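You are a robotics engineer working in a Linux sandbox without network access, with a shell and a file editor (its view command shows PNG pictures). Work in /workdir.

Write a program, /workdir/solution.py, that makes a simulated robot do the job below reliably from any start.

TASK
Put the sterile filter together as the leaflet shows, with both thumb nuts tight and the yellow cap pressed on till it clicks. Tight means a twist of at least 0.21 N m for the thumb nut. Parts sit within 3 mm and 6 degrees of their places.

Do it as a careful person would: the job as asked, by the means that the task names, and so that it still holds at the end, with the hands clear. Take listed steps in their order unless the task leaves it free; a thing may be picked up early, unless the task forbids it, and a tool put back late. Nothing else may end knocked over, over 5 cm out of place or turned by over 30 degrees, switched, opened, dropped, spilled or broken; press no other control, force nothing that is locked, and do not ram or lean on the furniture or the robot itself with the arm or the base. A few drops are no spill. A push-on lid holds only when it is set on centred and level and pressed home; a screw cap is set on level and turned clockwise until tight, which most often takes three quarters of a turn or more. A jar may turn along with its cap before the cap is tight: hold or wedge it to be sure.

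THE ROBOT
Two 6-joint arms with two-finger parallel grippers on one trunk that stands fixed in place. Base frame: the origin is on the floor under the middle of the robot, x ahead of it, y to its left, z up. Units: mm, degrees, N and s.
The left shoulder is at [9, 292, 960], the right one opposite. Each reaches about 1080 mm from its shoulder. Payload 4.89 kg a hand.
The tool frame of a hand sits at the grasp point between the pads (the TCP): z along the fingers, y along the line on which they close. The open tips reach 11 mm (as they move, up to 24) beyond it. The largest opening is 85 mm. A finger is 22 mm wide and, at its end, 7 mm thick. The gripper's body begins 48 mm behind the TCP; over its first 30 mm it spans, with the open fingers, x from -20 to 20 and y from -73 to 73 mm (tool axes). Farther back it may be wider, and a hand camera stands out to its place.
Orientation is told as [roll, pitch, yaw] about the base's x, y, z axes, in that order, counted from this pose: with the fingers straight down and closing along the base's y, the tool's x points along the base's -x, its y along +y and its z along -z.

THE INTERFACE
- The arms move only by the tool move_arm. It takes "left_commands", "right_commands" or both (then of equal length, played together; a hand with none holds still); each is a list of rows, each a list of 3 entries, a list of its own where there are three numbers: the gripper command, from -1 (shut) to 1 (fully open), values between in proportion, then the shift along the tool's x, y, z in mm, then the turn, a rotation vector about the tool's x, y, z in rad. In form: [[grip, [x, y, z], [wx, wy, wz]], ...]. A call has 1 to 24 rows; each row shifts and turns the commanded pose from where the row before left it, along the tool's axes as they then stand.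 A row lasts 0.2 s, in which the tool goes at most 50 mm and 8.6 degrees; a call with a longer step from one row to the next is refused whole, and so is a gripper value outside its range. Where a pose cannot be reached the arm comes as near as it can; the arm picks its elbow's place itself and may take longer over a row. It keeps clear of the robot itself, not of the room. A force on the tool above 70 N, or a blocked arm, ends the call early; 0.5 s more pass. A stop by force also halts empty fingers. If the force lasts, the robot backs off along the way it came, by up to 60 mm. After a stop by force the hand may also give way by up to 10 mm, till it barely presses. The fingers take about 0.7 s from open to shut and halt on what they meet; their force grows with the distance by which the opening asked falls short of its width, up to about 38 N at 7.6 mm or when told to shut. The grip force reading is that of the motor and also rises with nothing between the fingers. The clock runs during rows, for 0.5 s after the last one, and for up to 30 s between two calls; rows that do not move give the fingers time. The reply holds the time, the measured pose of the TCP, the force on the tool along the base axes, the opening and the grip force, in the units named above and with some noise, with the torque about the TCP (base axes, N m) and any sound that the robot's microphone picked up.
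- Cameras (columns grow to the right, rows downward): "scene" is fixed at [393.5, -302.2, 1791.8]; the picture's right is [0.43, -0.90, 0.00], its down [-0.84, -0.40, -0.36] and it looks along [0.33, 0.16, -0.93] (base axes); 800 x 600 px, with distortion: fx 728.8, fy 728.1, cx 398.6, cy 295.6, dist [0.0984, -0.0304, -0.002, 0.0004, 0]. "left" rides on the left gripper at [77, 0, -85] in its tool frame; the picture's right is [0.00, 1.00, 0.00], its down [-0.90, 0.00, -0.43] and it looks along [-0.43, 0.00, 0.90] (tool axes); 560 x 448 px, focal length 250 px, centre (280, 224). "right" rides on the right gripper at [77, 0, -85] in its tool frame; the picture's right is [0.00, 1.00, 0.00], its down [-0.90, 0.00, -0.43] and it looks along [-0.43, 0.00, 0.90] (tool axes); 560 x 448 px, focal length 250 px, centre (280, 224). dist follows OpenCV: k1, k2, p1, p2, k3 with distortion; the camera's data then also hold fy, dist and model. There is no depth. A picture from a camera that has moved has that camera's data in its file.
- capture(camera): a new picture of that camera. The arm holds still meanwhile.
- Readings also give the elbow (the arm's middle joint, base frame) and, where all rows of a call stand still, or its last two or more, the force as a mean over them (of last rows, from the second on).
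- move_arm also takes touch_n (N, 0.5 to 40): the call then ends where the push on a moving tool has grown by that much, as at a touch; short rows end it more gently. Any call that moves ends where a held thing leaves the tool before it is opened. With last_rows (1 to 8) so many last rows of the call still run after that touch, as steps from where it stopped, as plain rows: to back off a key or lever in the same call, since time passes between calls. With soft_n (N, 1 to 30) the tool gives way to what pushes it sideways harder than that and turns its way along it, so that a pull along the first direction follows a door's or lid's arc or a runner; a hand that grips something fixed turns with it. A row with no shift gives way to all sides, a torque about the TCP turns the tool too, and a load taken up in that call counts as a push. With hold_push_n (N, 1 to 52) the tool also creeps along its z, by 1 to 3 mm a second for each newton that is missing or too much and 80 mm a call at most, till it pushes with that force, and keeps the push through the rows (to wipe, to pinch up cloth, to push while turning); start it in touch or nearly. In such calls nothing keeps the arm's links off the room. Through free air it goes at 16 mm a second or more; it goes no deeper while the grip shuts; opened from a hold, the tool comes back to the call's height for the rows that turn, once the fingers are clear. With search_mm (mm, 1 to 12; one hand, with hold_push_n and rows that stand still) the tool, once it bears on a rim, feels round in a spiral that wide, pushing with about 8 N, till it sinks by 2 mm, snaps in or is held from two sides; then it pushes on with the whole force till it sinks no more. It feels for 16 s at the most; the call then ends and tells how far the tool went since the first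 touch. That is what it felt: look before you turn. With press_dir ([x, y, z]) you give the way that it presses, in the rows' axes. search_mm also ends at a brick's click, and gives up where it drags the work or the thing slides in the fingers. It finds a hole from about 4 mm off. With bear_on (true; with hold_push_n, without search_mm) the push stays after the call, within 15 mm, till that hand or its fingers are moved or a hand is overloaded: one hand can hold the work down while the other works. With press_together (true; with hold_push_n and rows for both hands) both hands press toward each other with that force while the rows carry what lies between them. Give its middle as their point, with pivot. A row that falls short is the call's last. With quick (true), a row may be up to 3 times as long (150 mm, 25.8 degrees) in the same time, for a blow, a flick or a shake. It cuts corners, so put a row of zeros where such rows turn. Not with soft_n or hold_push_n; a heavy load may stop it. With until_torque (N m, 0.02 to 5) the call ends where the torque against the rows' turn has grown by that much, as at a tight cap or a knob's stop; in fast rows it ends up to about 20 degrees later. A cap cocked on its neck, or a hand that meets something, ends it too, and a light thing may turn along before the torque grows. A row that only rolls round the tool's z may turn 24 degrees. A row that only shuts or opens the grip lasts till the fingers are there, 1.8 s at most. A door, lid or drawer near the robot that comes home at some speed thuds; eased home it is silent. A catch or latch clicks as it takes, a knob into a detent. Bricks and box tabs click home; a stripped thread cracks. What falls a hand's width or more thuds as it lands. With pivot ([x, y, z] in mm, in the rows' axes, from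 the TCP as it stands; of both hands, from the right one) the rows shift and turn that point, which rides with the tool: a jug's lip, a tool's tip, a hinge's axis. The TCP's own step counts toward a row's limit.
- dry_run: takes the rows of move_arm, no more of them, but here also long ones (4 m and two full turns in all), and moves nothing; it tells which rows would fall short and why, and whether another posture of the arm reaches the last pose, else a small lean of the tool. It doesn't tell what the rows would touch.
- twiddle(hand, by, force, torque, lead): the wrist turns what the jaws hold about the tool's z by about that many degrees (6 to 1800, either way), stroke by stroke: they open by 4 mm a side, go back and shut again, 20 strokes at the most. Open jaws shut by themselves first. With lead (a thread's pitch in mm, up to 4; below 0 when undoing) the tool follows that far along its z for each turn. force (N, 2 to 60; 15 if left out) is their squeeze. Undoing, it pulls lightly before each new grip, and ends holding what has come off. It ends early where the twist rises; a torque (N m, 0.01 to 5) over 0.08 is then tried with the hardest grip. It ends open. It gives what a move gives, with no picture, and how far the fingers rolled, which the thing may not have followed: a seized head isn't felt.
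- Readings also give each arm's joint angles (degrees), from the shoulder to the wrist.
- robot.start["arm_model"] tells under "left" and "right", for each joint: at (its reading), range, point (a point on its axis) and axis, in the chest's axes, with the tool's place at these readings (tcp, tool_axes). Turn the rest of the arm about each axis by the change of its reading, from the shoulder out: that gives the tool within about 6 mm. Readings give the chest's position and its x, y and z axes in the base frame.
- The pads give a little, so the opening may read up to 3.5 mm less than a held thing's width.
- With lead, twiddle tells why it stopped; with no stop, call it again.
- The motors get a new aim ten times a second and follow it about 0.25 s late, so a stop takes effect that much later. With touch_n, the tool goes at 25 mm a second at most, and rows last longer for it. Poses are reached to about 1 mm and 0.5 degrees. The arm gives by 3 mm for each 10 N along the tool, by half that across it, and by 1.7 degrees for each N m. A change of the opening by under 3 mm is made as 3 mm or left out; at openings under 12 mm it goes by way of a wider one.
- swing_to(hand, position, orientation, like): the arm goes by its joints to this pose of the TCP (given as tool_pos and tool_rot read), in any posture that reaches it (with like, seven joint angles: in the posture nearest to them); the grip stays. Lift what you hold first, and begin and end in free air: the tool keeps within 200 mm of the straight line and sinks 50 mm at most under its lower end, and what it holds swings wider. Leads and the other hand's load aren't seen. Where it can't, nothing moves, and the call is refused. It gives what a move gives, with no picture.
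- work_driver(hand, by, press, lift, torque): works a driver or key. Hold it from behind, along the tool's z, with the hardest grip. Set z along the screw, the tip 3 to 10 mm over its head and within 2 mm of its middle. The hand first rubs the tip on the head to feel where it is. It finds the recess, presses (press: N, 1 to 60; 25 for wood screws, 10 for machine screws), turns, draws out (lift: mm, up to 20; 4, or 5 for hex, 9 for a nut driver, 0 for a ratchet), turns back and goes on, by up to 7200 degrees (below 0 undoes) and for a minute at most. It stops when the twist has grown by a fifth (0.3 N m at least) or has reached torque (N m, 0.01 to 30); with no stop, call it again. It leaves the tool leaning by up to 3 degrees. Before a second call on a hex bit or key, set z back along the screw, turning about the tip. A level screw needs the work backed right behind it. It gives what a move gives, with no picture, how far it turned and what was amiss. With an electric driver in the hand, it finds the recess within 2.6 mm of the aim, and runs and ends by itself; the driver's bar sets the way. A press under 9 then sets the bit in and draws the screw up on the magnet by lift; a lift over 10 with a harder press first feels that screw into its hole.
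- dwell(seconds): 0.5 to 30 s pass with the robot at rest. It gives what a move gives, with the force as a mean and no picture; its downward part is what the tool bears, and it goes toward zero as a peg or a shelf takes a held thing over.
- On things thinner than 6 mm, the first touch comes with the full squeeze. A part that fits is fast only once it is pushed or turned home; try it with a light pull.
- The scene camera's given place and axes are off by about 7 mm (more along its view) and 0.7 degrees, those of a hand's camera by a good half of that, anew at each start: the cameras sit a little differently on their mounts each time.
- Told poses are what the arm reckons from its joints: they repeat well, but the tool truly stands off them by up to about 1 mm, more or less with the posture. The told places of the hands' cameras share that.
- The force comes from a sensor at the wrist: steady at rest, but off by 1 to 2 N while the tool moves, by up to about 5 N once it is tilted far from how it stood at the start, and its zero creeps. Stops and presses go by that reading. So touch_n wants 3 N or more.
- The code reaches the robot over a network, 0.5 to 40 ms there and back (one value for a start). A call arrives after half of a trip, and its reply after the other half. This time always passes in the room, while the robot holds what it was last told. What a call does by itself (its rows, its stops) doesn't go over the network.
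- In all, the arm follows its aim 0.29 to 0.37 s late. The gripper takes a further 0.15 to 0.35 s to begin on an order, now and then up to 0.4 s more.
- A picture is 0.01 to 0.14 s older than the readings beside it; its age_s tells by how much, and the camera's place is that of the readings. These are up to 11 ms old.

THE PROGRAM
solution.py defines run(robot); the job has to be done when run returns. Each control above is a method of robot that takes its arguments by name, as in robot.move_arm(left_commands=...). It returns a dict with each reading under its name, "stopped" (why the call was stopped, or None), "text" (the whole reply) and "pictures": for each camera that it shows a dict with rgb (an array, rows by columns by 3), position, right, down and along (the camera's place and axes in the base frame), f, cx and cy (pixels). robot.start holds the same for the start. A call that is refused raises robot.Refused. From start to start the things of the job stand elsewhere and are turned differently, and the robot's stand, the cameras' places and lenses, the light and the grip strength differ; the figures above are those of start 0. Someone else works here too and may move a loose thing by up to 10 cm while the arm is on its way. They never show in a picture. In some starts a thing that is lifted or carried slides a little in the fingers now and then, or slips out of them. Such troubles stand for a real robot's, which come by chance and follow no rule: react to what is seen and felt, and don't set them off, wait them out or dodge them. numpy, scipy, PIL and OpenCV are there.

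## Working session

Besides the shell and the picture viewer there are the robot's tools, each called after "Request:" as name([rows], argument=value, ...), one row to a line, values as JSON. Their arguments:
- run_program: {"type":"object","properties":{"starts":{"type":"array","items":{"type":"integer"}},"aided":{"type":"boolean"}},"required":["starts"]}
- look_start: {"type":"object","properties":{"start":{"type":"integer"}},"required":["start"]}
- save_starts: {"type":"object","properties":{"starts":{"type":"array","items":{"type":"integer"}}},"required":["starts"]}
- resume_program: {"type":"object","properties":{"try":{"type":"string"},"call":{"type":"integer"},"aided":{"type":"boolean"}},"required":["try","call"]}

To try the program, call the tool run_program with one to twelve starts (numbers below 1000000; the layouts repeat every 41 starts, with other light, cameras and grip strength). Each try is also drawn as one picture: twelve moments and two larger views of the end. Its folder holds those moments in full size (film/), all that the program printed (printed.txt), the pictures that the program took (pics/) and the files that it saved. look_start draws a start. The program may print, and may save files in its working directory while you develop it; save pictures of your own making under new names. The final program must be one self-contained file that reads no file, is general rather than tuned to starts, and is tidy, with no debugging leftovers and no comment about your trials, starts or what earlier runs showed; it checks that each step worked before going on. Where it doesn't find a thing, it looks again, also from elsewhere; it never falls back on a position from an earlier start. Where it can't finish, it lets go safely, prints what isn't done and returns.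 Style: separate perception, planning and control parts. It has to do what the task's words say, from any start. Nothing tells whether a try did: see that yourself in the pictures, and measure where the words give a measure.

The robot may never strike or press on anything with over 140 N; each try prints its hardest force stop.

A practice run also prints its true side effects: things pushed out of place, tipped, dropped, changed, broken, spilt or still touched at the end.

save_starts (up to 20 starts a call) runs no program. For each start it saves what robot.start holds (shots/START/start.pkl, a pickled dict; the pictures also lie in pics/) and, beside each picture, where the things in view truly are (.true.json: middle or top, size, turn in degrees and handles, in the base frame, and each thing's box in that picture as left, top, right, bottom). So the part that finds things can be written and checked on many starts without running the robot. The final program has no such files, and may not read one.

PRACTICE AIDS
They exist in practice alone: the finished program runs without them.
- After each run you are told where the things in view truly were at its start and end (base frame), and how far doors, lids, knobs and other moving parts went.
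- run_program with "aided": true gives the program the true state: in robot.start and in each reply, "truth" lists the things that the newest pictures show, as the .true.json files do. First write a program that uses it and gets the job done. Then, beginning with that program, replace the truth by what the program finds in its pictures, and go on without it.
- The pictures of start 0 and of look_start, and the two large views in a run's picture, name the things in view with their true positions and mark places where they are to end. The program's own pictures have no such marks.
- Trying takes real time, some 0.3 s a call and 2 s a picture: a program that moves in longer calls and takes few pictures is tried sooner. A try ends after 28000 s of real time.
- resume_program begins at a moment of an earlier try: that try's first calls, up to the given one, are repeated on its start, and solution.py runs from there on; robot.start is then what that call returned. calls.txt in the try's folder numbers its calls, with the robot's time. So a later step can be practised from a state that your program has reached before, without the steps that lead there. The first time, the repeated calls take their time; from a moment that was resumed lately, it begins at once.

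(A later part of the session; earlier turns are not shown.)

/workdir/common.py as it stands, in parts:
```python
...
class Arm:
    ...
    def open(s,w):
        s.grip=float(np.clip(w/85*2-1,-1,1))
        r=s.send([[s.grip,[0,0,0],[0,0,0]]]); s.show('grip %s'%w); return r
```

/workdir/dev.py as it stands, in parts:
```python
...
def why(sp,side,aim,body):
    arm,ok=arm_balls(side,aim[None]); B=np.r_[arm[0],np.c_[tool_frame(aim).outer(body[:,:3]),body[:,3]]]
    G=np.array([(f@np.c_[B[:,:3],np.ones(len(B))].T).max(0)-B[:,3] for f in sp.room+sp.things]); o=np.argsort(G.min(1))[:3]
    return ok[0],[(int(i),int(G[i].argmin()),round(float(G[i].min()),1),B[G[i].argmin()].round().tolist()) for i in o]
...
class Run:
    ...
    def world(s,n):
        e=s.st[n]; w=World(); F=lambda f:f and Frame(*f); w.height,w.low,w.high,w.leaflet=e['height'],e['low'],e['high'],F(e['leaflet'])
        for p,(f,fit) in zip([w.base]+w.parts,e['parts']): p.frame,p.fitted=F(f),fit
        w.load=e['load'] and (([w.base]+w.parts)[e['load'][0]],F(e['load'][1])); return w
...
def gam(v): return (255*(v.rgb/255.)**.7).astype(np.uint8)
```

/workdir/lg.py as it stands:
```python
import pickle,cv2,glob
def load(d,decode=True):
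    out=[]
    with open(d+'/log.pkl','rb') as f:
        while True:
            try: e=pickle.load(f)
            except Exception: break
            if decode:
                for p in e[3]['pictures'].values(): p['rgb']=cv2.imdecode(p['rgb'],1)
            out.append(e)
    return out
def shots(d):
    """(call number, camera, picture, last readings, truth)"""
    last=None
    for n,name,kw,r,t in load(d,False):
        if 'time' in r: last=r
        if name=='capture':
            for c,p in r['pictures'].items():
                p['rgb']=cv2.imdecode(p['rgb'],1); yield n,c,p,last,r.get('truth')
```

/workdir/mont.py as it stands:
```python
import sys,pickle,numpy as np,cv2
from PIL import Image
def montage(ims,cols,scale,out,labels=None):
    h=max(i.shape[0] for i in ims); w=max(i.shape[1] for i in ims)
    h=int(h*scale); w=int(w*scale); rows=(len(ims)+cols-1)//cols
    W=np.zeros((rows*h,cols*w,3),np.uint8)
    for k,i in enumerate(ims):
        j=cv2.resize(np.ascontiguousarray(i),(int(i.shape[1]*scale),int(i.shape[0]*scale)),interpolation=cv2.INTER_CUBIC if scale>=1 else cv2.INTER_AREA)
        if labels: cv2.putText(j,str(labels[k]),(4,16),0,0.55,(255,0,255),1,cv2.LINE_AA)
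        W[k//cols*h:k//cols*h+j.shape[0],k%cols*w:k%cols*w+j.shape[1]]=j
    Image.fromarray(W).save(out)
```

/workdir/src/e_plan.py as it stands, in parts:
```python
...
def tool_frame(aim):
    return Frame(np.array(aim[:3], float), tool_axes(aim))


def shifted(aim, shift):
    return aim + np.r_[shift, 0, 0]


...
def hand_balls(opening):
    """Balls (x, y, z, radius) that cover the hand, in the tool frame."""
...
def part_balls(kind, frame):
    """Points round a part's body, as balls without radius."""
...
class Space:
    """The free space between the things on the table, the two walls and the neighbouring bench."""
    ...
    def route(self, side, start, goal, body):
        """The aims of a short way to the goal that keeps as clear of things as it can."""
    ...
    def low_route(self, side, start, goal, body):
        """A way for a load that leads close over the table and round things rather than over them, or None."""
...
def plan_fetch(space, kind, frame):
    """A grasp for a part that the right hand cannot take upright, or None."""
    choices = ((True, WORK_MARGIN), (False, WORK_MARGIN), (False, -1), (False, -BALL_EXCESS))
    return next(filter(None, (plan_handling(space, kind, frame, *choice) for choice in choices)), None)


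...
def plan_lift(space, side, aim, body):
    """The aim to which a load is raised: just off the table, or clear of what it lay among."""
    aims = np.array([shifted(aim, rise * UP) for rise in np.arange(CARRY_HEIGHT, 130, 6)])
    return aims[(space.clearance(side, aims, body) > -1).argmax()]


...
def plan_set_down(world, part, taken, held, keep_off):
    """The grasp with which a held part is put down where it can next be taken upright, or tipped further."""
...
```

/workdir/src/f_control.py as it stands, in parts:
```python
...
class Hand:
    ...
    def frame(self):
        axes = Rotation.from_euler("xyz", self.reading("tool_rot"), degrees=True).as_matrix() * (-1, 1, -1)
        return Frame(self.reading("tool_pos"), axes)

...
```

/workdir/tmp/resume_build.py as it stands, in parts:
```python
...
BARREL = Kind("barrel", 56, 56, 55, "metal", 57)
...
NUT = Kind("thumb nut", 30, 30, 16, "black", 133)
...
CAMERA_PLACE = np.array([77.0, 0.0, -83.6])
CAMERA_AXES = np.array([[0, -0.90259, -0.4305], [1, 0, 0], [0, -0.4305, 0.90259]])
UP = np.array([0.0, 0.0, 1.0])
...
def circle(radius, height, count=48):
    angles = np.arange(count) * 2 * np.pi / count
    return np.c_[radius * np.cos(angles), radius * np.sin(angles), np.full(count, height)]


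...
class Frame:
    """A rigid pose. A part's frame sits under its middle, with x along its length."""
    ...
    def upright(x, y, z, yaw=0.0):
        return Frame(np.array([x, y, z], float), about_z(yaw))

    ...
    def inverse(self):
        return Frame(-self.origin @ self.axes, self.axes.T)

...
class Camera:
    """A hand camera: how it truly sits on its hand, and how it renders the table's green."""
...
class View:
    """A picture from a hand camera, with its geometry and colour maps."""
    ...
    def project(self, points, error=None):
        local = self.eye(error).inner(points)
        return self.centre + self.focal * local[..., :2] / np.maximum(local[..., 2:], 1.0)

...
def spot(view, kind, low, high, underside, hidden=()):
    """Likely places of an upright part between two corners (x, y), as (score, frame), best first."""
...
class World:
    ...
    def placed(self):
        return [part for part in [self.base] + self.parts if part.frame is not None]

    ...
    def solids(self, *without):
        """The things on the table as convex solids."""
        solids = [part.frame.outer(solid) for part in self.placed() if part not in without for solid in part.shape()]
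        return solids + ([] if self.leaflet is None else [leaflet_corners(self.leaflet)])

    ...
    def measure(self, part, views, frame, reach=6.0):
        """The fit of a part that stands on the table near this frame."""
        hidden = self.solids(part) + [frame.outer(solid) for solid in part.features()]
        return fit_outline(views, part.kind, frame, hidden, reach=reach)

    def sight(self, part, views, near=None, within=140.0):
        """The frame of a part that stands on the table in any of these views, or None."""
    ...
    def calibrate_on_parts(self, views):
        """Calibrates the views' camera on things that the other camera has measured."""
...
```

```bash
cd /workdir; export OMP_NUM_THREADS=1 OPENBLAS_NUM_THREADS=1; cat > tmp/t331.py <<'P'
exec(open('dev.py').read())
import time
r=Run('047_start3'); 
for dy in (-4,0,4):
  for ly in (-4,0,4):
    w=r.world(r.ns[-1]); w.low=w.low+(0,dy); w.leaflet.origin=w.leaflet.origin+(0,ly,0)
    p=w.parts[6]; p.fitted=False; p.frame=Frame.upright(971,-455.5,w.height); c=w.parts[7]; c.fitted=False; c.frame=Frame.upright(852,-229,w.height)
    g=plan_fetch(Space(w,p),p.kind,p.frame); held=tool_frame(g.aim).inverse()@p.frame; p.frame=None; sp=Space(w)
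    body=np.r_[hand_balls(29),part_balls(NUT,held)]; a=plan_lift(sp,'right',g.aim,body); there=plan_set_down(w,p,g,held,0)
    out=[]
    for e in (0,-.6,.6):
        a2=shifted(a,(0,e,0)); t=time.time()
        way=sp.low_route('right',a2,shifted(there.aim,18*UP),body)
        try: out.append(('low' if way else 'gen',np.array(way or sp.route('right',a2,shifted(there.aim,18*UP),body)).round().astype(int).tolist()))
        except Trouble: out.append('FAIL')
    print(w.low,w.leaflet.origin[:2],g.aim,g.before[:3],why(sp,'right',a,body)[1][:2]); print('    ',out)
P
python3 tmp/t331.py
```

```text
[ 612. -584.] [ 908. -196.] [ 969.85 -453.03  767.27  -65.     -9.  ] [ 969.85 -453.03  825.27] [(19, 25, 0.3, [1002.0, -424.0, 956.0, 22.0]), (0, 2, 9.7, [833.0, -551.0, 1106.0, 41.0])]
     [('low', [[883, -450, 846, -65, -9], [836, -317, 785, -65, -9]]), ('low', [[883, -450, 846, -65, -9], [836, -317, 785, -65, -9]]), ('low', [[883, -450, 846, -65, -9], [836, -317, 785, -65, -9]])]
[ 612. -584.] [ 908. -192.] [ 969.85 -453.03  767.27  -65.     -9.  ] [ 969.85 -453.03  825.27] [(19, 25, -0.3, [1002.0, -424.0, 866.0, 22.0]), (0, 2, 9.7, [833.0, -551.0, 1016.0, 41.0])]
     ['FAIL', 'FAIL', 'FAIL']
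[ 612. -584.] [ 908. -188.] [ 969.64 -453.14  767.27  -60.     -9.  ] [ 969.64 -453.14  825.27] [(19, 25, 1.0, [1000.0, -421.0, 866.0, 22.0]), (0, 2, 8.4, [830.0, -553.0, 1014.0, 41.0])]
     [('gen', [[970, -453, 880, -60, -9], [903, -385, 880, -60, -9], [836, -317, 785, -60, -9]]), ('gen', [[970, -454, 880, -60, -9], [903, -385, 880, -60, -9], [836, -317, 785, -60, -9]]), ('low', [[970, -453, 805, -60, -9], [883, -450, 805, -60, -9], [836, -317, 785, -60, -9]])]
[ 612. -580.] [ 908. -196.] [ 969.85 -453.03  767.27  -65.     -9.  ] [ 969.85 -453.03  825.27] [(19, 25, 0.3, [1002.0, -424.0, 956.0, 22.0]), (0, 2, 5.7, [833.0, -551.0, 1106.0, 41.0])]
     [('low', [[840, -417, 815, -65, -9], [836, -333, 785, -65, -9]]), ('low', [[840, -417, 815, -65, -9], [836, -333, 785, -65, -9]]), ('low', [[840, -417, 815, -65, -9], [836, -333, 785, -65, -9]])]
[ 612. -580.] [ 908. -192.] [ 969.85 -453.03  767.27  -65.     -9.  ] [ 969.85 -453.03  825.27] [(19, 25, -0.3, [1002.0, -424.0, 866.0, 22.0]), (0, 2, 5.7, [833.0, -551.0, 1016.0, 41.0])]
     ['FAIL', 'FAIL', 'FAIL']
[ 612. -580.] [ 908. -188.] [ 969.64 -453.14  767.27  -60.     -9.  ] [ 969.64 -453.14  825.27] [(19, 25, 1.0, [1000.0, -421.0, 866.0, 22.0]), (0, 2, 4.4, [830.0, -553.0, 1014.0, 41.0])]
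     [('gen', [[970, -453, 880, -60, -9], [836, -333, 785, -60, -9]]), ('gen', [[970, -454, 880, -60, -9], [836, -333, 785, -60, -9]]), 'FAIL']
[ 612. -576.] [ 908. -196.] [ 969.85 -453.03  767.27  -65.     -9.  ] [ 969.85 -453.03  825.27] [(19, 25, 0.3, [1002.0, -424.0, 956.0, 22.0]), (0, 2, 1.7, [833.0, -551.0, 1106.0, 41.0])]
     [('low', [[839, -414, 815, -65, -9], [836, -329, 785, -65, -9]]), ('low', [[839, -414, 815, -65, -9], [836, -329, 785, -65, -9]]), ('low', [[839, -413, 815, -65, -9], [836, -329, 785, -65, -9]])]
[ 612. -576.] [ 908. -192.] [ 969.85 -453.03  767.27  -65.     -9.  ] [ 969.85 -453.03  825.27] [(19, 25, -0.3, [1002.0, -424.0, 866.0, 22.0]), (0, 2, 1.7, [833.0, -551.0, 1016.0, 41.0])]
     ['FAIL', 'FAIL', 'FAIL']
[ 612. -576.] [ 908. -188.] [ 969.64 -453.14  767.27  -60.     -9.  ] [ 969.64 -453.14  825.27] [(0, 2, 0.4, [830.0, -553.0, 1014.0, 41.0]), (19, 25, 1.0, [1000.0, -421.0, 866.0, 22.0])]
     [('gen', [[900, -451, 880, -60, -9], [836, -329, 785, -60, -9]]), ('low', [[754, -416, 785, -60, -9], [836, -329, 785, -60, -9]]), 'FAIL']
```

View /workdir/runs/049_start335/film.png

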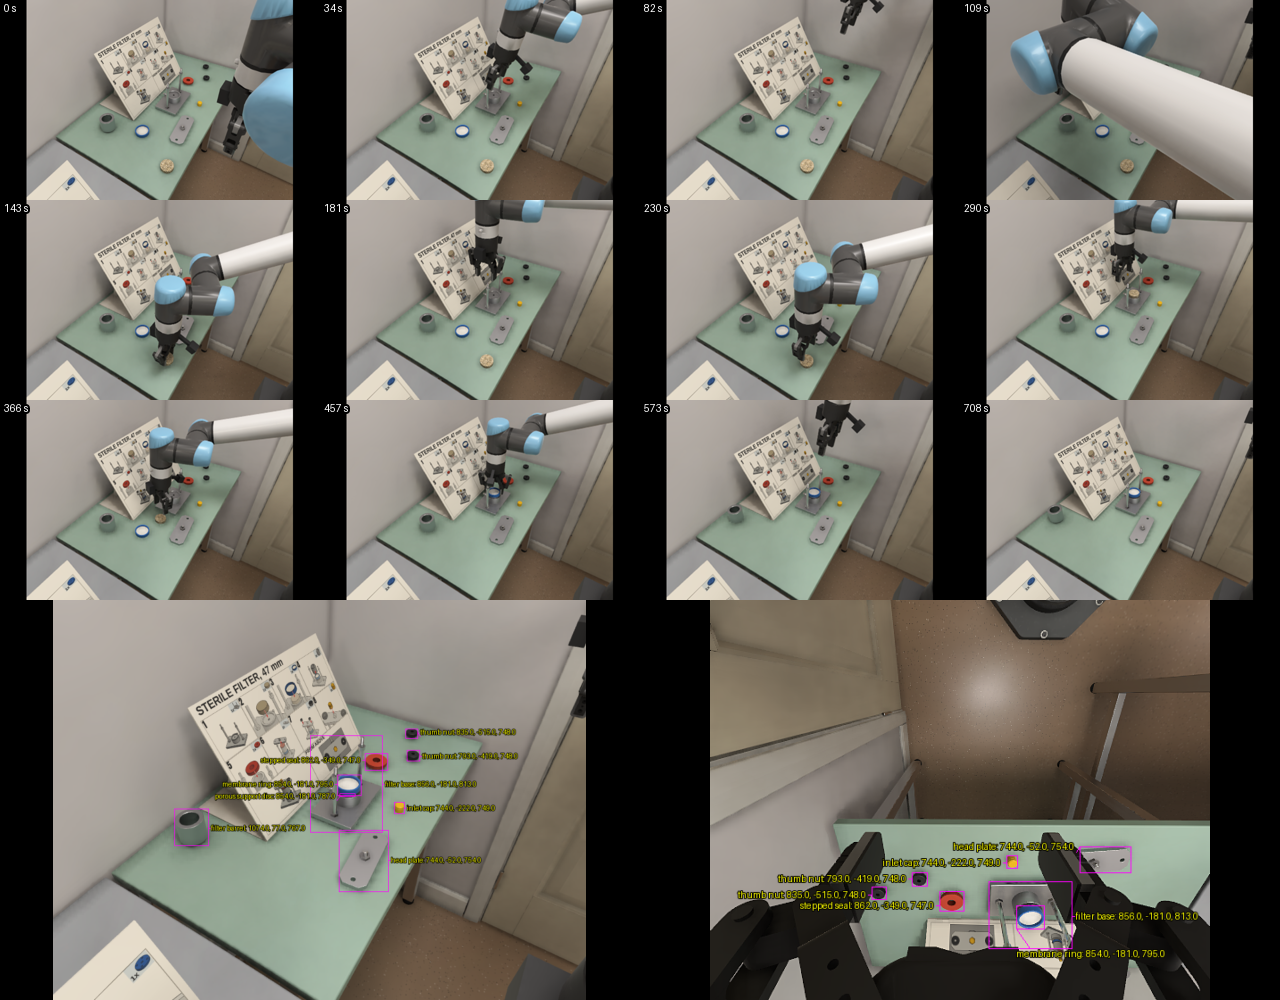

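```bash
cd /workdir; cat src/b_view.py src/c_find.py
```

```text
# ======================================================================================
# Perception
# ======================================================================================

TABLE_GREENNESS = 0.12  # by how much the table is greener than grey, in log colour


def ramp(value, zero, one):
    return np.clip((value - zero) / (one - zero), 0, 1)


def sample(image, pixels):
    return ndimage.map_coordinates(image, [pixels[..., 1], pixels[..., 0]], order=1, mode="constant")


def look_up(image, pixels):
    """Like sample, but coarser and quicker, for a 2-D array of pixels."""
    return cv2.remap(image, np.clip(pixels, -9, 9999).astype(np.float32), None, cv2.INTER_LINEAR)


class Camera:
    """A hand camera: how it truly sits on its hand, and how it renders the table's green."""

    def __init__(self):
        self.error = np.zeros(6)
        self.calibrated = False
        self.table_hue = None

    def mount(self, error=None):
        return Frame(CAMERA_PLACE, CAMERA_AXES).nudged(self.error if error is None else error)


class View:
    """A picture from a hand camera, with its geometry and colour maps."""

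    def __init__(self, camera, picture, tcp, opening):
        self.camera, self.opening = camera, opening
        self.rgb = np.asarray(picture["rgb"])
        self.focal, self.centre = picture["f"], np.array([picture["cx"], picture["cy"]])
        told = np.array([picture["right"], picture["down"], picture["along"]]).T
        axes = Rotation.from_matrix(told @ CAMERA_AXES.T).as_matrix()
        self.tool = Frame(np.array(tcp, float), axes)
        self._read_colours()

    def eye(self, error=None):
        return self.tool @ self.camera.mount(error)

    def project(self, points, error=None):
        local = self.eye(error).inner(points)
        return self.centre + self.focal * local[..., :2] / np.maximum(local[..., 2:], 1.0)

    def scale(self, point):
        """Pixels per mm at a point."""
        return self.focal / max(self.eye().inner(point)[2], 1.0)

    def clear(self, solids=()):
        """1 where neither the hand nor any of these convex solids is in the picture."""
        hand = [self.tool.outer(box) for box in hand_boxes(self.opening)]
        return self._outside(hand, 2 if self.camera.calibrated else 12) * self._outside(solids, 2)

    def _outside(self, solids, margin):
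        mask = np.ones(self.rgb.shape[:2], np.uint8)
        for corners in solids:
            pixels = np.clip(self.project(corners), -20000, 20000)
            cv2.fillConvexPoly(mask, cv2.convexHull(pixels.round().astype(np.int32)), 0)
        return np.float32(cv2.erode(mask, np.ones((3, 3)), iterations=margin))

    def from_above(self, images, grid, height):
        """The images as they fall on a grid of (x, y) places at this height."""
        pixels = self.project(np.dstack([grid, np.full(grid.shape[:2], height)]))
        return [look_up(image, pixels) for image in images]

    def _read_colours(self):
        """Greenness, warmth and brightness against the table's, which takes out the colour cast."""
        red, green, blue = cv2.split(np.log(cv2.GaussianBlur(self.rgb.astype(np.float32), (0, 0), 1) + 8))
        hue = np.dstack([green - (red + blue) / 2, red - blue])
        light = (red + green + blue) / 3
        hues = hue[self.clear() > 0][::7]
        table = self.camera.table_hue
        if table is None:
            table = np.median(hues[abs(hues[:, 0] - np.percentile(hues[:, 0], 91)) < 0.02], axis=0)
        for _ in range(3):
            alike = (abs(hues - table) < (0.04, 0.08)).all(axis=1)
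            if alike.mean() > 0.03:
                table = np.median(hues[alike], axis=0)
        if self.camera.table_hue is None:
            self.camera.table_hue = table
        self.table_hue = table
        self.greenness, self.warmth = cv2.split(hue - table)
        weight = cv2.resize(self.likeness("green"), None, fx=0.125, fy=0.125, interpolation=cv2.INTER_AREA) ** 4
        coarse = cv2.resize(light, weight.shape[::-1], interpolation=cv2.INTER_AREA)
        overall = (weight * coarse).sum() / (weight.sum() + 1e-6)
        nearby = ((cv2.GaussianBlur(weight * coarse, (0, 0), 3) + 0.01 * overall)
                  / (cv2.GaussianBlur(weight, (0, 0), 3) + 0.01))
        self.table_light = cv2.resize(nearby, light.shape[::-1])
        self.brightness = light - self.table_light

    def likeness(self, colour):
        """How much each pixel is of this colour, from 0 to 1."""
        greenness, warmth = self.greenness, self.warmth
        if colour == "green":
            return ramp(greenness, -0.09, -0.035) * ramp(greenness, 0.25, 0.15) * ramp(abs(warmth), 0.24, 0.14)
        if colour == "metal":
            return ramp(greenness, -0.035, -0.09) * ramp(abs(warmth), 0.24, 0.14) * ramp(self.brightness, -0.8, -0.55)
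        if colour == "black":
            return ramp(greenness, -0.02, -0.07) * ramp(abs(warmth), 0.4, 0.25) * ramp(self.brightness, -0.4, -0.7)
        if colour == "beige":
            return (ramp(warmth, 0.12, 0.24) * ramp(warmth, 0.8, 0.6) * ramp(greenness, -0.2, -0.12)
                    * ramp(self.brightness, -0.7, -0.4))
        if colour == "blue":
            return ramp(warmth, -0.12, -0.3)
        if colour == "red":
            return ramp(warmth, 0.5, 0.8) * ramp(greenness, -0.2, -0.32)
        return ramp(warmth, 0.6, 0.9) * ramp(greenness, -0.08, 0.04)

    def edges(self, speckled):
        """Two maps that hold the cosine and sine of twice the direction across each edge, faint or strong.

        For a speckled thing only changes of hue count.
        """
        image = np.log(self.rgb + np.float32(20))
        image = cv2.GaussianBlur(np.dstack([np.clip(self.warmth, -0.1, 0.3)] * 3) if speckled else image, (0, 0), 0.8)
        dy, dx = np.gradient(image, axis=(0, 1))
        xx, yy, xy = (cv2.GaussianBlur((a * b).mean(axis=2), (0, 0), 0.7) for a, b in ((dx, dx), (dy, dy), (dx, dy)))
        strength = np.sqrt(xx + yy)
        around = cv2.GaussianBlur(strength, (0, 0), 3) + 0.5 * np.median(strength)
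        return np.dstack([xx - yy, 2 * xy]) / (2 * strength * around + 1e-9)[..., None]

    def contrast(self, colour):
        """A map that drops by about 1 across the outline of a thing of this colour.

        It is linear in the pixel values, so blur does not shift the outline.
        """
        cast, warm = self.table_hue[0] - TABLE_GREENNESS, self.table_hue[1] / 2 + 0.01
        mix = {"metal": (4.2, -8.4, 4.2), "black": (-0.55, -0.55, -0.55), "beige": (3.5, -1.5, -2),
               "blue": (-0.5, -1, 1.5), "red": (1.2, -1.2, 0), "yellow": (0.8, 0, -0.8)}[colour]
        balanced = np.float32(mix * np.exp([-warm, -cast, warm]))
        return ((self.rgb + np.float32(8)) @ balanced) * np.exp(-self.table_light)


def hand_boxes(opening):
    """Convex solids, in the tool frame, that cover the hand as its own camera sees it."""
    tip, half = fingertip_reach(opening), opening / 2
    boxes = [box_corners((-20, 20), (-32, 32), (-85, -52))]
    for side in (-1, 1):
        pad = box_corners((-11, 11), (side * half, side * (half + 8)), (tip - 38, tip))
        back = box_corners((-11, 11), (side * (half + 15),), (tip - 38, tip - 8))
        knuckle = box_corners((-15, 15), (side * half, side * (half + 31)), (tip - 60, tip - 40))
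        root = box_corners((-20, 20), (side * 4, side * 60), (-85,))
        boxes += [np.r_[pad, back], np.r_[knuckle, root]]
    return boxes


def polygon(kind):
    """The corners of a part as seen from above, counter-clockwise."""
    if kind.is_round:
        return circle(kind.width / 2, 0, 16)[:, :2]
    x, y = kind.length / 2, kind.width / 2
    cut = PLATE_CHAMFER if kind is PLATE else 0
    half = [(x, y - cut), (x - cut, y), (cut - x, y), (-x, y - cut)] if cut else [(x, y), (-x, y)]
    return np.r_[half, -np.array(half)]


def prism(corners, low, high):
    return np.r_[np.c_[corners, np.full(len(corners), low)], np.c_[corners, np.full(len(corners), high)]]


def post(radius, low, high, x=0.0):
    return prism(circle(radius, 0, 12)[:, :2] + (x, 0), low, high)


def lowest_point(kind, frame):
    return frame.outer(prism(polygon(kind), 0, kind.height))[:, 2].min()


def displacement(kind, before, after):
    """How far a part, or an end of a long one, has moved between two frames."""
    turn = 0 if kind.is_round else np.linalg.norm(np.cross(before.axes[:, 0], after.axes[:, 0]))
    return np.linalg.norm(after.origin - before.origin) + turn * kind.length / 2


def plan_grid(low, high, step):
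    xs, ys = (np.arange(low[i], high[i] + step, step) for i in (0, 1))
    return np.dstack(np.meshgrid(xs, ys, indexing="ij"))


def depth_outside(kind, points):
    """How far points in a part's frame lie outside its footprint; below 0 inside it."""
    if kind.is_round:
        return np.hypot(points[..., 0], points[..., 1]) - kind.width / 2
    return box_distance(abs(points[..., :2]) - (kind.length / 2, kind.width / 2))


def box_distance(excess):
    """The distance from a box, given by how much a point exceeds it along each axis."""
    return np.linalg.norm(np.maximum(excess, 0), axis=-1) + np.minimum(excess.max(axis=-1), 0)


def mean_under(image, seen, stencil, least_seen):
    """The mean of the seen part of an image under a stencil, at each place."""
    stencil = np.float32(stencil / stencil.sum())
    total, share = (cv2.filter2D(layer, -1, stencil, borderType=cv2.BORDER_CONSTANT) for layer in (image * seen, seen))
    return total / np.maximum(share, least_seen)


def spot(view, kind, low, high, underside, hidden=()):
    """Likely places of an upright part between two corners (x, y), as (score, frame), best first."""
    step = 2.0 if kind.is_round else 3.0
    grid = plan_grid(np.subtract(low, kind.length), np.add(high, kind.length), step)
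    green = view.likeness("green")
    own = 1 - green if kind is BASE else view.likeness(kind.colour)
    height = underside + kind.height * (1 if kind.colour == "metal" else 0.55)
    own, green, seen = view.from_above([own, green, view.clear(hidden)], grid, height)
    if kind is RING:
        own = cv2.dilate(own, np.ones((3, 3)))
    span = step * np.ceil((np.hypot(kind.length, kind.width) / 2 + 16) / step)
    around = plan_grid((-span, -span), (span, span), step)
    yaws = [0] if kind.is_round else range(0, 180, 4)
    scores = []
    for yaw in yaws:
        outside = depth_outside(kind, around @ about_z(yaw)[:2, :2])
        body, border = outside < -1, (outside > 2) & (outside < 13)
        if kind in (RING, BARREL):
            body, border = body & (outside > -8), border | (outside < -13)
        match = mean_under(own, seen, body, 0.7) - mean_under(own, seen, border, 0.4)
        scores.append(match * ramp(mean_under(green, seen, border, 0.4), -0.2, 0.4))
    best, turn = np.max(scores, axis=0), np.argmax(scores, axis=0)
    peaks = (best == ndimage.maximum_filter(best, int(kind.width / step))) & (best > 0.45)
    peaks &= ((grid >= low) & (grid <= high)).all(axis=2)
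    found = [(best[i, j], Frame.upright(*grid[i, j], underside, yaws[turn[i, j]])) for i, j in np.argwhere(peaks)]
    return sorted(found, key=lambda item: -item[0])


# The rims that make a part's outline, as (inset from its footprint, height): the top one, and the
# lower one that shows on the near side or, of the barrel, the bore. The edges are rounded.
RIMS = {BASE: [(0, 14)], PLATE: [(-0.4, 9.4)], BARREL: [(-0.2, 54.3), (9.1, 53.8)],
        DISC: [(0.2, 13.7), (0.7, 0.9)], RING: [(0.2, 14), (1, 0.6)], SEAL: [(0.5, 13), (1.4, 2.8)],
        NUT: [(0, 14.5), (0, 6.4)], CAP: [(0.7, 16.3), (0.5, 0.5)]}


def perimeter(kind):
    """Points round a part's footprint and the way out of it there."""
    if kind.is_round:
        return circle(kind.width / 2, 0), circle(1, 0)
    corners = np.c_[polygon(kind), np.zeros(len(polygon(kind)))]
    points, normals = [], []
    for a, b in zip(corners, np.roll(corners, -1, axis=0)):
        length = np.linalg.norm(b - a)
        for share in np.linspace(4, length - 4, int(length / 4)) / length:
            points.append(a + (b - a) * share)
            normals.append(np.cross(b - a, UP) / length)
    return np.array(points), np.array(normals)


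def outline(kind, eye):
    """Points on a part's outline and the way out of it there, in the part's frame.

    Upright metal faces mirror the table, so metal parts show only the outline of their top.
    """
    edge, normals = perimeter(kind)
    rims = [edge - inset * normals + height * UP for inset, height in RIMS[kind]]
    if kind is BARREL:
        return np.concatenate(rims), np.r_[normals, -normals]
    near_side = ((eye - edge) * normals).sum(axis=1, keepdims=True) > 0
    return np.where(near_side, rims[-1], rims[0]), normals


@dataclass
class Fit:
    frame: Frame
    support: float      # the share of the visible outline that lies on an edge in the picture
    visible: float      # the share of the outline that is visible
    doubt: np.ndarray   # the standard error of each fitted quantity


def fit_outline(views, kind, frame, hidden=(), free=None, reach=6.0, stiffness=0.02):
    """Moves a part's frame along the free axes of Frame.nudged till its outline lies on the edges."""
    free = free or ((0, 1) if kind.is_round else (0, 1, 5))
    moves = np.eye(6)[list(free)]
    layers = [(view, cv2.GaussianBlur(view.contrast(kind.colour), (0, 0), 0.7), view.clear(hidden)) for view in views]
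    total = np.zeros(len(free))
    finest = 1.5 if views[0].camera.calibrated else 4.0
    for window in np.geomspace(reach, finest, 5).tolist() + [finest] * 3:
        slopes, offsets, weights, seen = (np.concatenate(column) for column in zip(
            *(edge_offsets(*layer, kind, frame, moves, window) for layer in layers)))
        weights = weights / (1 + (2 * offsets / window) ** 2)
        normal = slopes.T @ (slopes * weights[:, None]) + np.eye(len(free)) * stiffness
        step = np.linalg.solve(normal, slopes.T @ (weights * offsets) * 1.3 - stiffness * total)
        total += step
        frame = frame.nudged(step @ moves)
    support = ((weights > 0.3) & (abs(offsets) < 0.6 * finest)).sum() / max(seen.sum(), 1)
    return Fit(frame, support, seen.mean(), np.sqrt(np.diag(np.linalg.inv(normal))))


def edge_offsets(view, contrast, clear, kind, frame, moves, window):
    """For each outline point: its pixel shift per move, the way to the edge, the edge's strength, its visibility."""
    points, normals = outline(kind, frame.inner(view.eye().origin))
    pixels = view.project(frame.outer(points))
    along = view.project(frame.outer(points + 0.1 * np.cross(UP, normals))) - pixels
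    along /= np.linalg.norm(along, axis=1, keepdims=True) + 1e-9
    out = along[:, ::-1] * (-1, 1)
    steps = np.arange(-np.ceil(2.5 * window), np.ceil(2.5 * window) + 0.1, 0.5)
    lines = pixels[:, None] + steps[:, None] * out[:, None]
    profile = np.mean([sample(contrast, lines + side * along[:, None]) for side in (-2, -1, 0, 1, 2)], axis=0)
    middles = (steps[1:] + steps[:-1]) / 2
    drop = np.maximum(-np.diff(profile), 0)
    near = np.exp(-0.5 * (middles / window) ** 2)
    offsets = (drop ** 2 * near) @ middles / ((drop ** 2) @ near + 1e-9)
    seen = np.all([sample(clear, pixels + side * out) > 0.99 for side in (-3, 0, 3)], axis=0)
    strength = ramp(-np.diff(profile) @ near, 0.12, 0.45) * seen
    slopes = [((view.project(frame.nudged(0.1 * move).outer(points)) - pixels) * out).sum(axis=1) / 0.1
              for move in moves]
    return np.array(slopes).T, offsets, strength, seen


def leaflet_corners(frame):
    profile = [(0, 0), (LEAFLET_LEAN, LEAFLET_HEIGHT), (LEAFLET_DEPTH, 0)]
    return frame.outer([(x, side * LEAFLET_WIDTH / 2, z) for x, z in profile for side in (-1, 1)])


def find_table(views, height):
    """The table's two corners (x, y) and the frame under the middle of the leaflet's front edge."""
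    step = 4.0
    grid = plan_grid((300, -1000), (1500, 600), step)
    greens, seen = np.swapaxes([view.from_above([view.likeness("green") * view.clear(), view.clear()], grid, height)
                                for view in views], 0, 1)
    green = cv2.morphologyEx(np.uint8(greens.max(axis=0) > 0.6), cv2.MORPH_OPEN, np.ones((3, 3)))
    count, labels, stats, _ = cv2.connectedComponentsWithStats(green)
    green = np.float32(labels == 1 + stats[1:, cv2.CC_STAT_AREA].argmax()) if count > 1 else green
    agreed = green * (greens.sum(axis=0) > 0.6 * seen.sum(axis=0))
    if agreed.sum() * step ** 2 < 300 ** 2:
        raise Trouble("the green table is not in view")
    # Most views show the front and right edges, while the leaflet hides the back one from many.
    low, high = (grid[tuple(np.flatnonzero(mask.sum(axis=axis) * step > 60)[end] for axis in (1, 0))]
                 for mask, end in ((agreed, 0), (green, -1)))

    on_table = np.float32(((grid >= low) & (grid <= high)).all(axis=2))
    around = plan_grid((-280, -280), (280, 280), step)
    best = (0.5, None)
    for yaw in range(-30, 31, 2):
        local = around @ about_z(yaw)[:2, :2]
        outside = box_distance(abs(local - (30, 0)) - (30, LEAFLET_WIDTH / 2))
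        border = (outside > 0) & (outside < 16) & (local[..., 0] < 60)
        body = (outside < 0) & (outside > -16)
        score = (mean_under(green, on_table, border, 0.8) - mean_under(green, on_table, body, 0.8)) * on_table
        if score.max() > best[0]:
            best = (score.max(), Frame.upright(*grid.reshape(-1, 2)[score.argmax()], height, yaw))
    return low, high, best[1]


def find_drain(view, base, hidden):
    """The pixel of the dark drain hole in the middle of the base's cup, or None."""
    expected = base.outer([0, 0, DRAIN_HEIGHT])
    grid = plan_grid(expected[:2] - 12, expected[:2] + 12, 0.25)
    grey, seen = view.from_above([view.rgb.mean(axis=2, dtype=np.float32), view.clear(hidden)], grid, expected[2])
    if seen.min() < 0.99:
        return None
    centre = grid.reshape(-1, 2)[(cv2.GaussianBlur(grey, (0, 0), 7) - cv2.GaussianBlur(grey, (0, 0), 18)).argmin()]
    for _ in range(3):
        radius = np.linalg.norm(grid - centre, axis=2)
        floor, hole = np.median(grey[abs(radius - DRAIN_RADIUS - 3) < 1]), np.median(grey[radius < 1.5])
        if hole > 0.8 * floor:
            return None
        darkness = ramp((floor - grey) / (floor - hole), 0.3, 0.75) * (radius < DRAIN_RADIUS + 2.5)
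        centre = np.tensordot(darkness, grid) / darkness.sum()
    return view.project([*centre, expected[2]])


def calibrate(camera, sightings, points_known):
    """Sets the camera's mounting error from (view, point, pixel) sightings.

    Returns how far the points truly lie from where they were thought, and each miss in pixels.
    """
    spread = np.repeat([4.0, 0.4, 0.01 if points_known else 20.0], 3)
    noise = 0.6 if points_known else 0.2

    def residuals(values):
        misses = [view.project(point + values[6:], values[:6]) - pixel for view, point, pixel in sightings]
        return np.r_[np.ravel(misses) / noise, values / spread]

    solution = least_squares(residuals, np.zeros(9), x_scale=spread)
    solution = least_squares(residuals, solution.x, x_scale=spread, loss="cauchy", f_scale=2.5)
    camera.error, camera.calibrated = solution.x[:6], True
    return solution.x[6:], np.linalg.norm(solution.fun[:-9].reshape(-1, 2), axis=1) * noise
```

```bash
cd /workdir; export OMP_NUM_THREADS=1 OPENBLAS_NUM_THREADS=1; cat >> dev.py <<'P'
def pic_views(d,width=85):
    import json; from PIL import Image
    cams={'left':Camera(),'right':Camera()}; out={}
    for f in sorted(glob.glob(f'/workdir/runs/{d}/pics/*.json')):
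        n,side=f.split('/')[-1][:-5].split('_')[:2]
        if side not in cams: continue
        p=json.load(open(f)); p['rgb']=np.array(Image.open(f[:-5]+'.png').convert('RGB'))
        R=np.array([p['right'],p['down'],p['along']]).T@CAMERA_AXES.T
        v=View(cams[side],p,p['position']-R@CAMERA_PLACE,width); v.side=side; out[int(n)]=v
    return out
P
cat > tmp/t335.py <<'P'
exec(open('dev.py').read())
from PIL import Image
V=pic_views('049_start335'); ims=[]
for n,v in V.items():
    if n>290:
        uv=v.project(np.array([1074,77,767.])); print(n,v.side,v.tool.origin.round(),uv.round())
        if 0<uv[0]<560 and 0<uv[1]<448 and v.side=='left': im=gam(v).copy(); cv2.circle(im,tuple(uv.astype(int)),3,(255,0,255)); cv2.putText(im,str(n),(5,20),0,.7,(255,255,0),2); ims.append(im)
ims=ims[:6]+[ims[0]*0]*6
Image.fromarray(np.vstack([np.hstack(ims[:3]),np.hstack(ims[3:6])])).save('tmp/m335.png')
P
python3 tmp/t335.py
```

```text
294 left [994.  89. 837.] [274. 262.]
299 right [ 801. -334. 1045.] [488. 279.]
301 right [ 800. -149. 1045.] [395. 279.]
303 right [ 911. -350. 1044.] [687.  58.]
305 right [830. -50. 985.] [165. 267.]
307 right [ 861. -280.  984.] [ 635. -410.]
309 right [ 721. -179.  984.] [420. 365.]
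313 left [ 790.  119. 1044.] [258. 283.]
315 left [ 890.  139. 1045.] [244. 203.]
318 right [ 789. -247.  941.] [  -6002. -103292.]
320 right [ 843. -194.  942.] [   48. -2587.]
322 right [ 801. -335. 1045.] [490. 278.]
324 right [ 800. -149. 1044.] [395. 279.]
326 right [ 912. -350. 1045.] [684.  59.]
328 right [830. -49. 984.] [164. 270.]
331 right [ 862. -280.  983.] [ 635. -407.]
333 right [ 721. -180.  984.] [420. 364.]
336 left [ 790.  119. 1045.] [258. 283.]
338 left [ 890.  139. 1044.] [243. 204.]
341 right [ 790. -247.  941.] [  -6654. -103298.]
343 right [ 843. -193.  941.] [   63. -2616.]
345 right [ 801. -335. 1045.] [492. 279.]
348 right [ 801. -149. 1044.] [395. 280.]
350 right [ 911. -349. 1044.] [685.  60.]
352 right [831. -49. 984.] [165. 267.]
354 right [ 861. -280.  984.] [ 637. -408.]
356 right [ 721. -179.  984.] [422. 363.]
359 right [ 883. -159.  914.] [ 155. -441.]
361 right [ 843. -148.  914.] [677.  22.]
363 right [ 819. -181.  914.] [462. 366.]
366 right [ 842. -215.  914.] [205. 408.]
368 right [ 882. -204.  914.] [-53. 225.]
372 left [ 790.  119. 1044.] [258. 283.]
374 left [ 889.  139. 1045.] [243. 204.]
379 right [ 882. -158.  913.] [ 160. -443.]
381 right [ 843. -148.  914.] [674.  22.]
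383 right [ 820. -182.  914.] [465. 366.]
385 right [ 842. -215.  913.] [205. 408.]
387 right [ 884. -205.  914.] [-51. 225.]
```

View /workdir/tmp/m335.png

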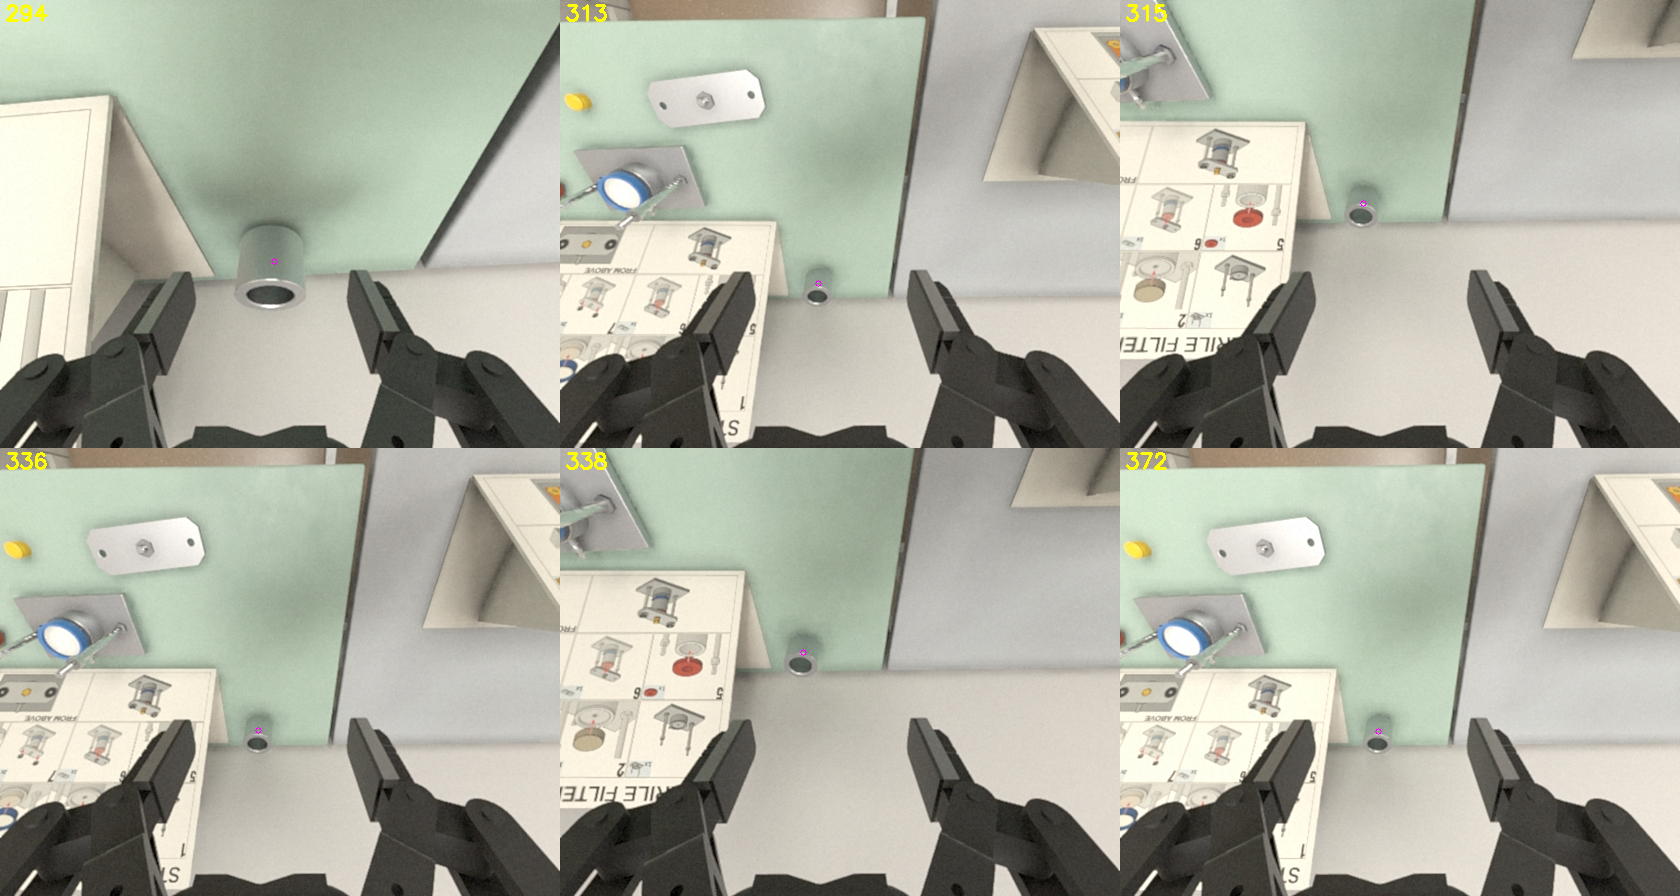

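```bash
cd /workdir; export OMP_NUM_THREADS=1 OPENBLAS_NUM_THREADS=1; cat src/c_pose.py; cat > tmp/t335b.py <<'P'
exec(open('dev.py').read())
V=pic_views('049_start335'); r=Run('047_start212'); w=r.world([n for n in r.ns if n<=102][-1]); p=w.parts[2]; old=p.frame
print(w.low,w.high)
w2=r.world(r.ns[17]); w2.calibrate_on_parts([v for v in V.values() if v.side=='left'][:2]); print(V[294].camera.error)
for n in (294,313,315):
    v=V[n]; T=Frame.upright(1074,77,w.height)
    print(n,[(round(s,2),f.origin[:2]) for s,f in spot(v,BARREL,w.low,w.high,w.height,w.solids(*w.placed()))[:4]])
    f=w.measure(p,[v],T); print('   ',f.frame.origin,f.support,f.visible, (lambda s:s and s.origin)(w.sight(p,[v],old)))
P
python3 tmp/t335b.py
```

```text
# The edges that run round a part, as (radius, height, which way the face looks). The first two
# bound its body. Holes have a negative radius, and an outline that is not round has none.
CIRCLES = {DISC: [(22.7, 13.7, 1), (22.7, 0.3, -1)],
           RING: [(27.7, 13.7, 1), (27.7, 0.3, -1), (-23.5, 11.5, 1), (-23.5, 2.5, -1)],
           BARREL: [(27.8, 54.5, 1), (27.8, 5, -1), (23, 0, -1), (-19.7, 54, 1), (-19, 0, -1)],
           SEAL: [(26.6, 13, 1), (26.6, 3, -1), (18.5, 0, -1), (-9.5, 13.5, 1), (-9.5, 0, -1)],
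           PLATE: [(None, 10, 1), (None, 0, -1), (10.2, 17, 1), (4.8, 27.3, 1)],
           NUT: [(14.9, 15.2, 1), (14.9, 6.2, -1), (7.5, 0, -1), (-3.6, 14.5, 1), (-4.2, 0.5, -1)],
           CAP: [(9.6, 16.3, 1), (9.6, 0.5, -1), (7.5, 18, 1), (-5.3, 0.8, -1)]}


def edge_model(kind, faces=(1, -1)):
    """Points on the edges of these faces, the face's and the side's normals, and how far from behind they show."""
    rows = []
    for index, (radius, height, face) in enumerate(CIRCLES[kind]):
        points, ways = (circle(abs(radius), 0, 28), circle(np.sign(radius), 0, 28)) if radius else perimeter(kind)
        overhang = 0 if not kind.is_round else 2 if index < 2 else 0.5 * (radius > 0)
        rows += [(point + height * UP, face * UP, way, overhang) for point, way in zip(points, ways) if face in faces]
    return tuple(map(np.array, zip(*rows)))


def in_front(solids, eye, point):
    """Those of the convex solids that may hide a thing at this point from the eye."""
    both = np.c_[np.r_[eye, 1], np.r_[point, 1]]
    heights = [bounding_planes(solid) @ both for solid in solids]
    return [solid for solid, over in zip(solids, heights) if over.min(axis=1).max() < 0 < over[:, 1].max()]


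def agreement(view, layers, model, middles, axes, slack):
    """For each pose of an edge model: how many points show, lie along edges, and have the right colour."""
    points, face, side, overhang = model
    probes = np.concatenate([points, points + 0.2 * np.cross(face, side), points - 1.2 * (face + side)])
    at, beside, inside = np.split(view.project(probes @ axes.transpose(0, 2, 1) + middles[:, None]), 3, axis=1)
    blur = slack * min(view.scale(middles[0]), 3) / 2
    layers = cv2.GaussianBlur(layers, (0, 0), blur)
    cosine, sine, _, clear = cv2.split(look_up(layers, at))
    sight = (view.eye().origin - middles)[:, None] @ axes - points
    on_face, on_side = ((sight * normal).sum(axis=2) / np.linalg.norm(sight, axis=2) for normal in (face, side))
    shows = ramp(np.maximum(on_face, np.minimum(on_side, on_face + overhang)), 0, 0.2) * ramp(clear, 0.6, 1)
    angle = 2 * np.arctan2(*(beside - at).transpose(2, 0, 1))
    edge = (cosine * np.cos(angle) - sine * np.sin(angle)) * np.hypot(1, blur)
    colour = ramp(look_up(layers, inside)[..., 2], 0, 0.5)
    return np.sum([shows, shows * edge, shows * colour], axis=2)


def fit_pose(views, kind, starts, solids, spread, faces=(1, -1), free=range(6)):
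    """A part's frame, from a random search round these frames, and whether the pictures bear it out."""
    middle, brood = kind.height / 2 * UP, 40
    points, *normals = edge_model(kind, faces)
    middles, axes = np.array([start.outer(middle) for start in starts]), np.array([start.axes for start in starts])
    layers = [np.dstack([view.edges(kind is DISC), view.likeness(kind.colour),
                         view.clear(in_front(solids, view.eye().origin, middles[0]))]) for view in views]
    colour_weight = 0.1 if kind.colour == "metal" else 0.7
    faintest_edge = 0.12 if kind is PLATE else 0.25
    random = np.random.default_rng(0)
    for step in np.geomspace(spread, 0.15, 24):
        moves = random.normal(0, step, (len(middles), brood, 6)) * np.linspace(0, 1, brood)[:, None] ** 0.5
        moves *= np.isin(range(6), free)
        turns = Rotation.from_rotvec(moves[..., 3:].reshape(-1, 3) * 2 / (kind.width, kind.length, kind.length))
        middles = np.repeat(middles, brood, axis=0) + moves[..., :3].reshape(-1, 3)
        axes = np.repeat(axes, brood, axis=0) @ turns.as_matrix()
        shown, on_edge, in_colour = sum(agreement(view, layer, (points - middle, *normals), middles, axes, step)
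                                        for view, layer in zip(views, layers))
        scores = (on_edge - faintest_edge * shown - colour_weight * (shown - in_colour)).reshape(-1, brood)
        kept = np.argsort(-scores.max(axis=1))[:max(8, int(0.9 * len(scores)))]
        best = brood * kept + scores.argmax(axis=1)[kept]
        middles, axes = middles[best], axes[best]
    edge_share, colour_share = np.array([on_edge, in_colour])[:, best[0]] / max(shown[best[0]], 15 * len(views))
    if kind.colour == "metal":
        borne_out = edge_share > (0.48 if len(views) > 2 else faintest_edge + 0.12)
    else:
        borne_out = edge_share > 0.23 and colour_share > 0.6
    dbg("pose", kind.name, len(views), middles[0], axes[0][:, 2], "%.2f %.2f" % (edge_share, colour_share), borne_out)
    return Frame(middles[0] - axes[0] @ middle, axes[0]), borne_out


def measure_held(view, kind, held):
    """The frame, in the tool's, of an upright hand's load that may have slid down; and whether it is borne out."""
    slides = np.linspace(0, min(kind.height, 21), 8)
    starts = [view.tool @ Frame(held.origin + slide * UP, held.axes) for slide in slides]
    frame, borne_out = fit_pose([view], kind, starts, [], 1.5, free=(2,) if kind.is_round else range(6))
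    if kind.colour != "metal":
        frame = fit_outline([view], kind, frame, free=(2,), reach=8).frame
    dbg("held", kind.name, (view.tool.inverse() @ frame).origin - held.origin, borne_out)
    return view.tool.inverse() @ frame, borne_out


def turned_over(kind, frame):
    """The frame of a part whose body fills the same room the other way up."""
    (_, top, _), (_, bottom, _) = CIRCLES[kind][:2]
    return frame @ Frame((top + bottom) * UP, np.diag([1.0, -1, -1]))


def every_way_up(kind, middle):
    """Frames of a part with its middle at this point, in all the attitudes in which it may rest."""
    if kind.is_round:
        turns = [(0, 0), (0, 180), *itertools.product(range(0, 360, 45), (45, 90, 135))]
    else:
        turns = [*itertools.product(range(0, 180, 10), (0, 180)), *itertools.product(range(0, 360, 30), (90,))]
    return [Frame(middle - axes[:, 2] * kind.height / 2, axes)
            for axes in Rotation.from_euler("ZY", turns, degrees=True).as_matrix()]


def find_pose(views, kind, middle, solids):
    """The frame of a part that lies any way up with its middle near this point, or None."""
    for guess in (middle, *(middle + circle(0.55 * kind.width, 0, 6))):
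        frame, _ = fit_pose(views, kind, every_way_up(kind, guess), solids, kind.length / 8)
        rivals = [frame, turned_over(kind, frame)] * 4 + every_way_up(kind, frame.outer(kind.height / 2 * UP))
        frame, borne_out = fit_pose(views, kind, rivals, solids, 2.0)
        if borne_out:
            return turned_over(kind, frame) if kind in REVERSIBLE and frame.axes[2, 2] < 0 else frame
    return None


def colour_blobs(views, kind, places, backdrop, hidden):
    """Those of the places at which several views show a patch of a part's colour and size, best first."""
    votes, counts = np.zeros((2, len(places)))
    for view in views:
        clear = view.clear(hidden)
        likeness = view.likeness(kind.colour) * clear * (1 - view.clear(backdrop))
        size = kind.width * view.focal / (view.eye().origin[2] - places[:, 2].min())
        if kind is RING:
            likeness = cv2.morphologyEx(likeness, cv2.MORPH_CLOSE, np.ones((int(size) | 1,) * 2))
        patch = cv2.GaussianBlur(likeness, (0, 0), size / 5) - cv2.GaussianBlur(likeness, (0, 0), size)
        pixels = view.project(places)
        votes += np.maximum(sample(patch, pixels), 0)
        counts += sample(cv2.GaussianBlur(clear, (0, 0), size / 3), pixels)
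    scores, blobs = votes / (counts + 1), []
    while len(blobs) < 3 and scores.max() > 0.2:
        blobs.append(places[scores.argmax()])
        dbg("blob", kind.name, blobs[-1], "%.2f" % scores.max())
        scores[np.linalg.norm(places - blobs[-1], axis=1) < kind.width + 15] = 0
    return blobs
[ 664. -580.] [1144.  232.]
[ 5.41 -1.58  0.33  0.04 -0.27  0.62]
294 []
    [1075.     77.17  740.59] 0.21875 1.0 None
313 [(np.float32(0.6), array([1076.,   78.])), (np.float32(0.52), array([734.,   8.])), (np.float32(0.5), array([742., -68.]))]
    [1075.96   78.18  740.59] 0.28125 1.0 None
315 [(np.float32(0.68), array([1074.,   78.]))]
    [1075.54   77.96  740.59] 0.46875 1.0 None
```

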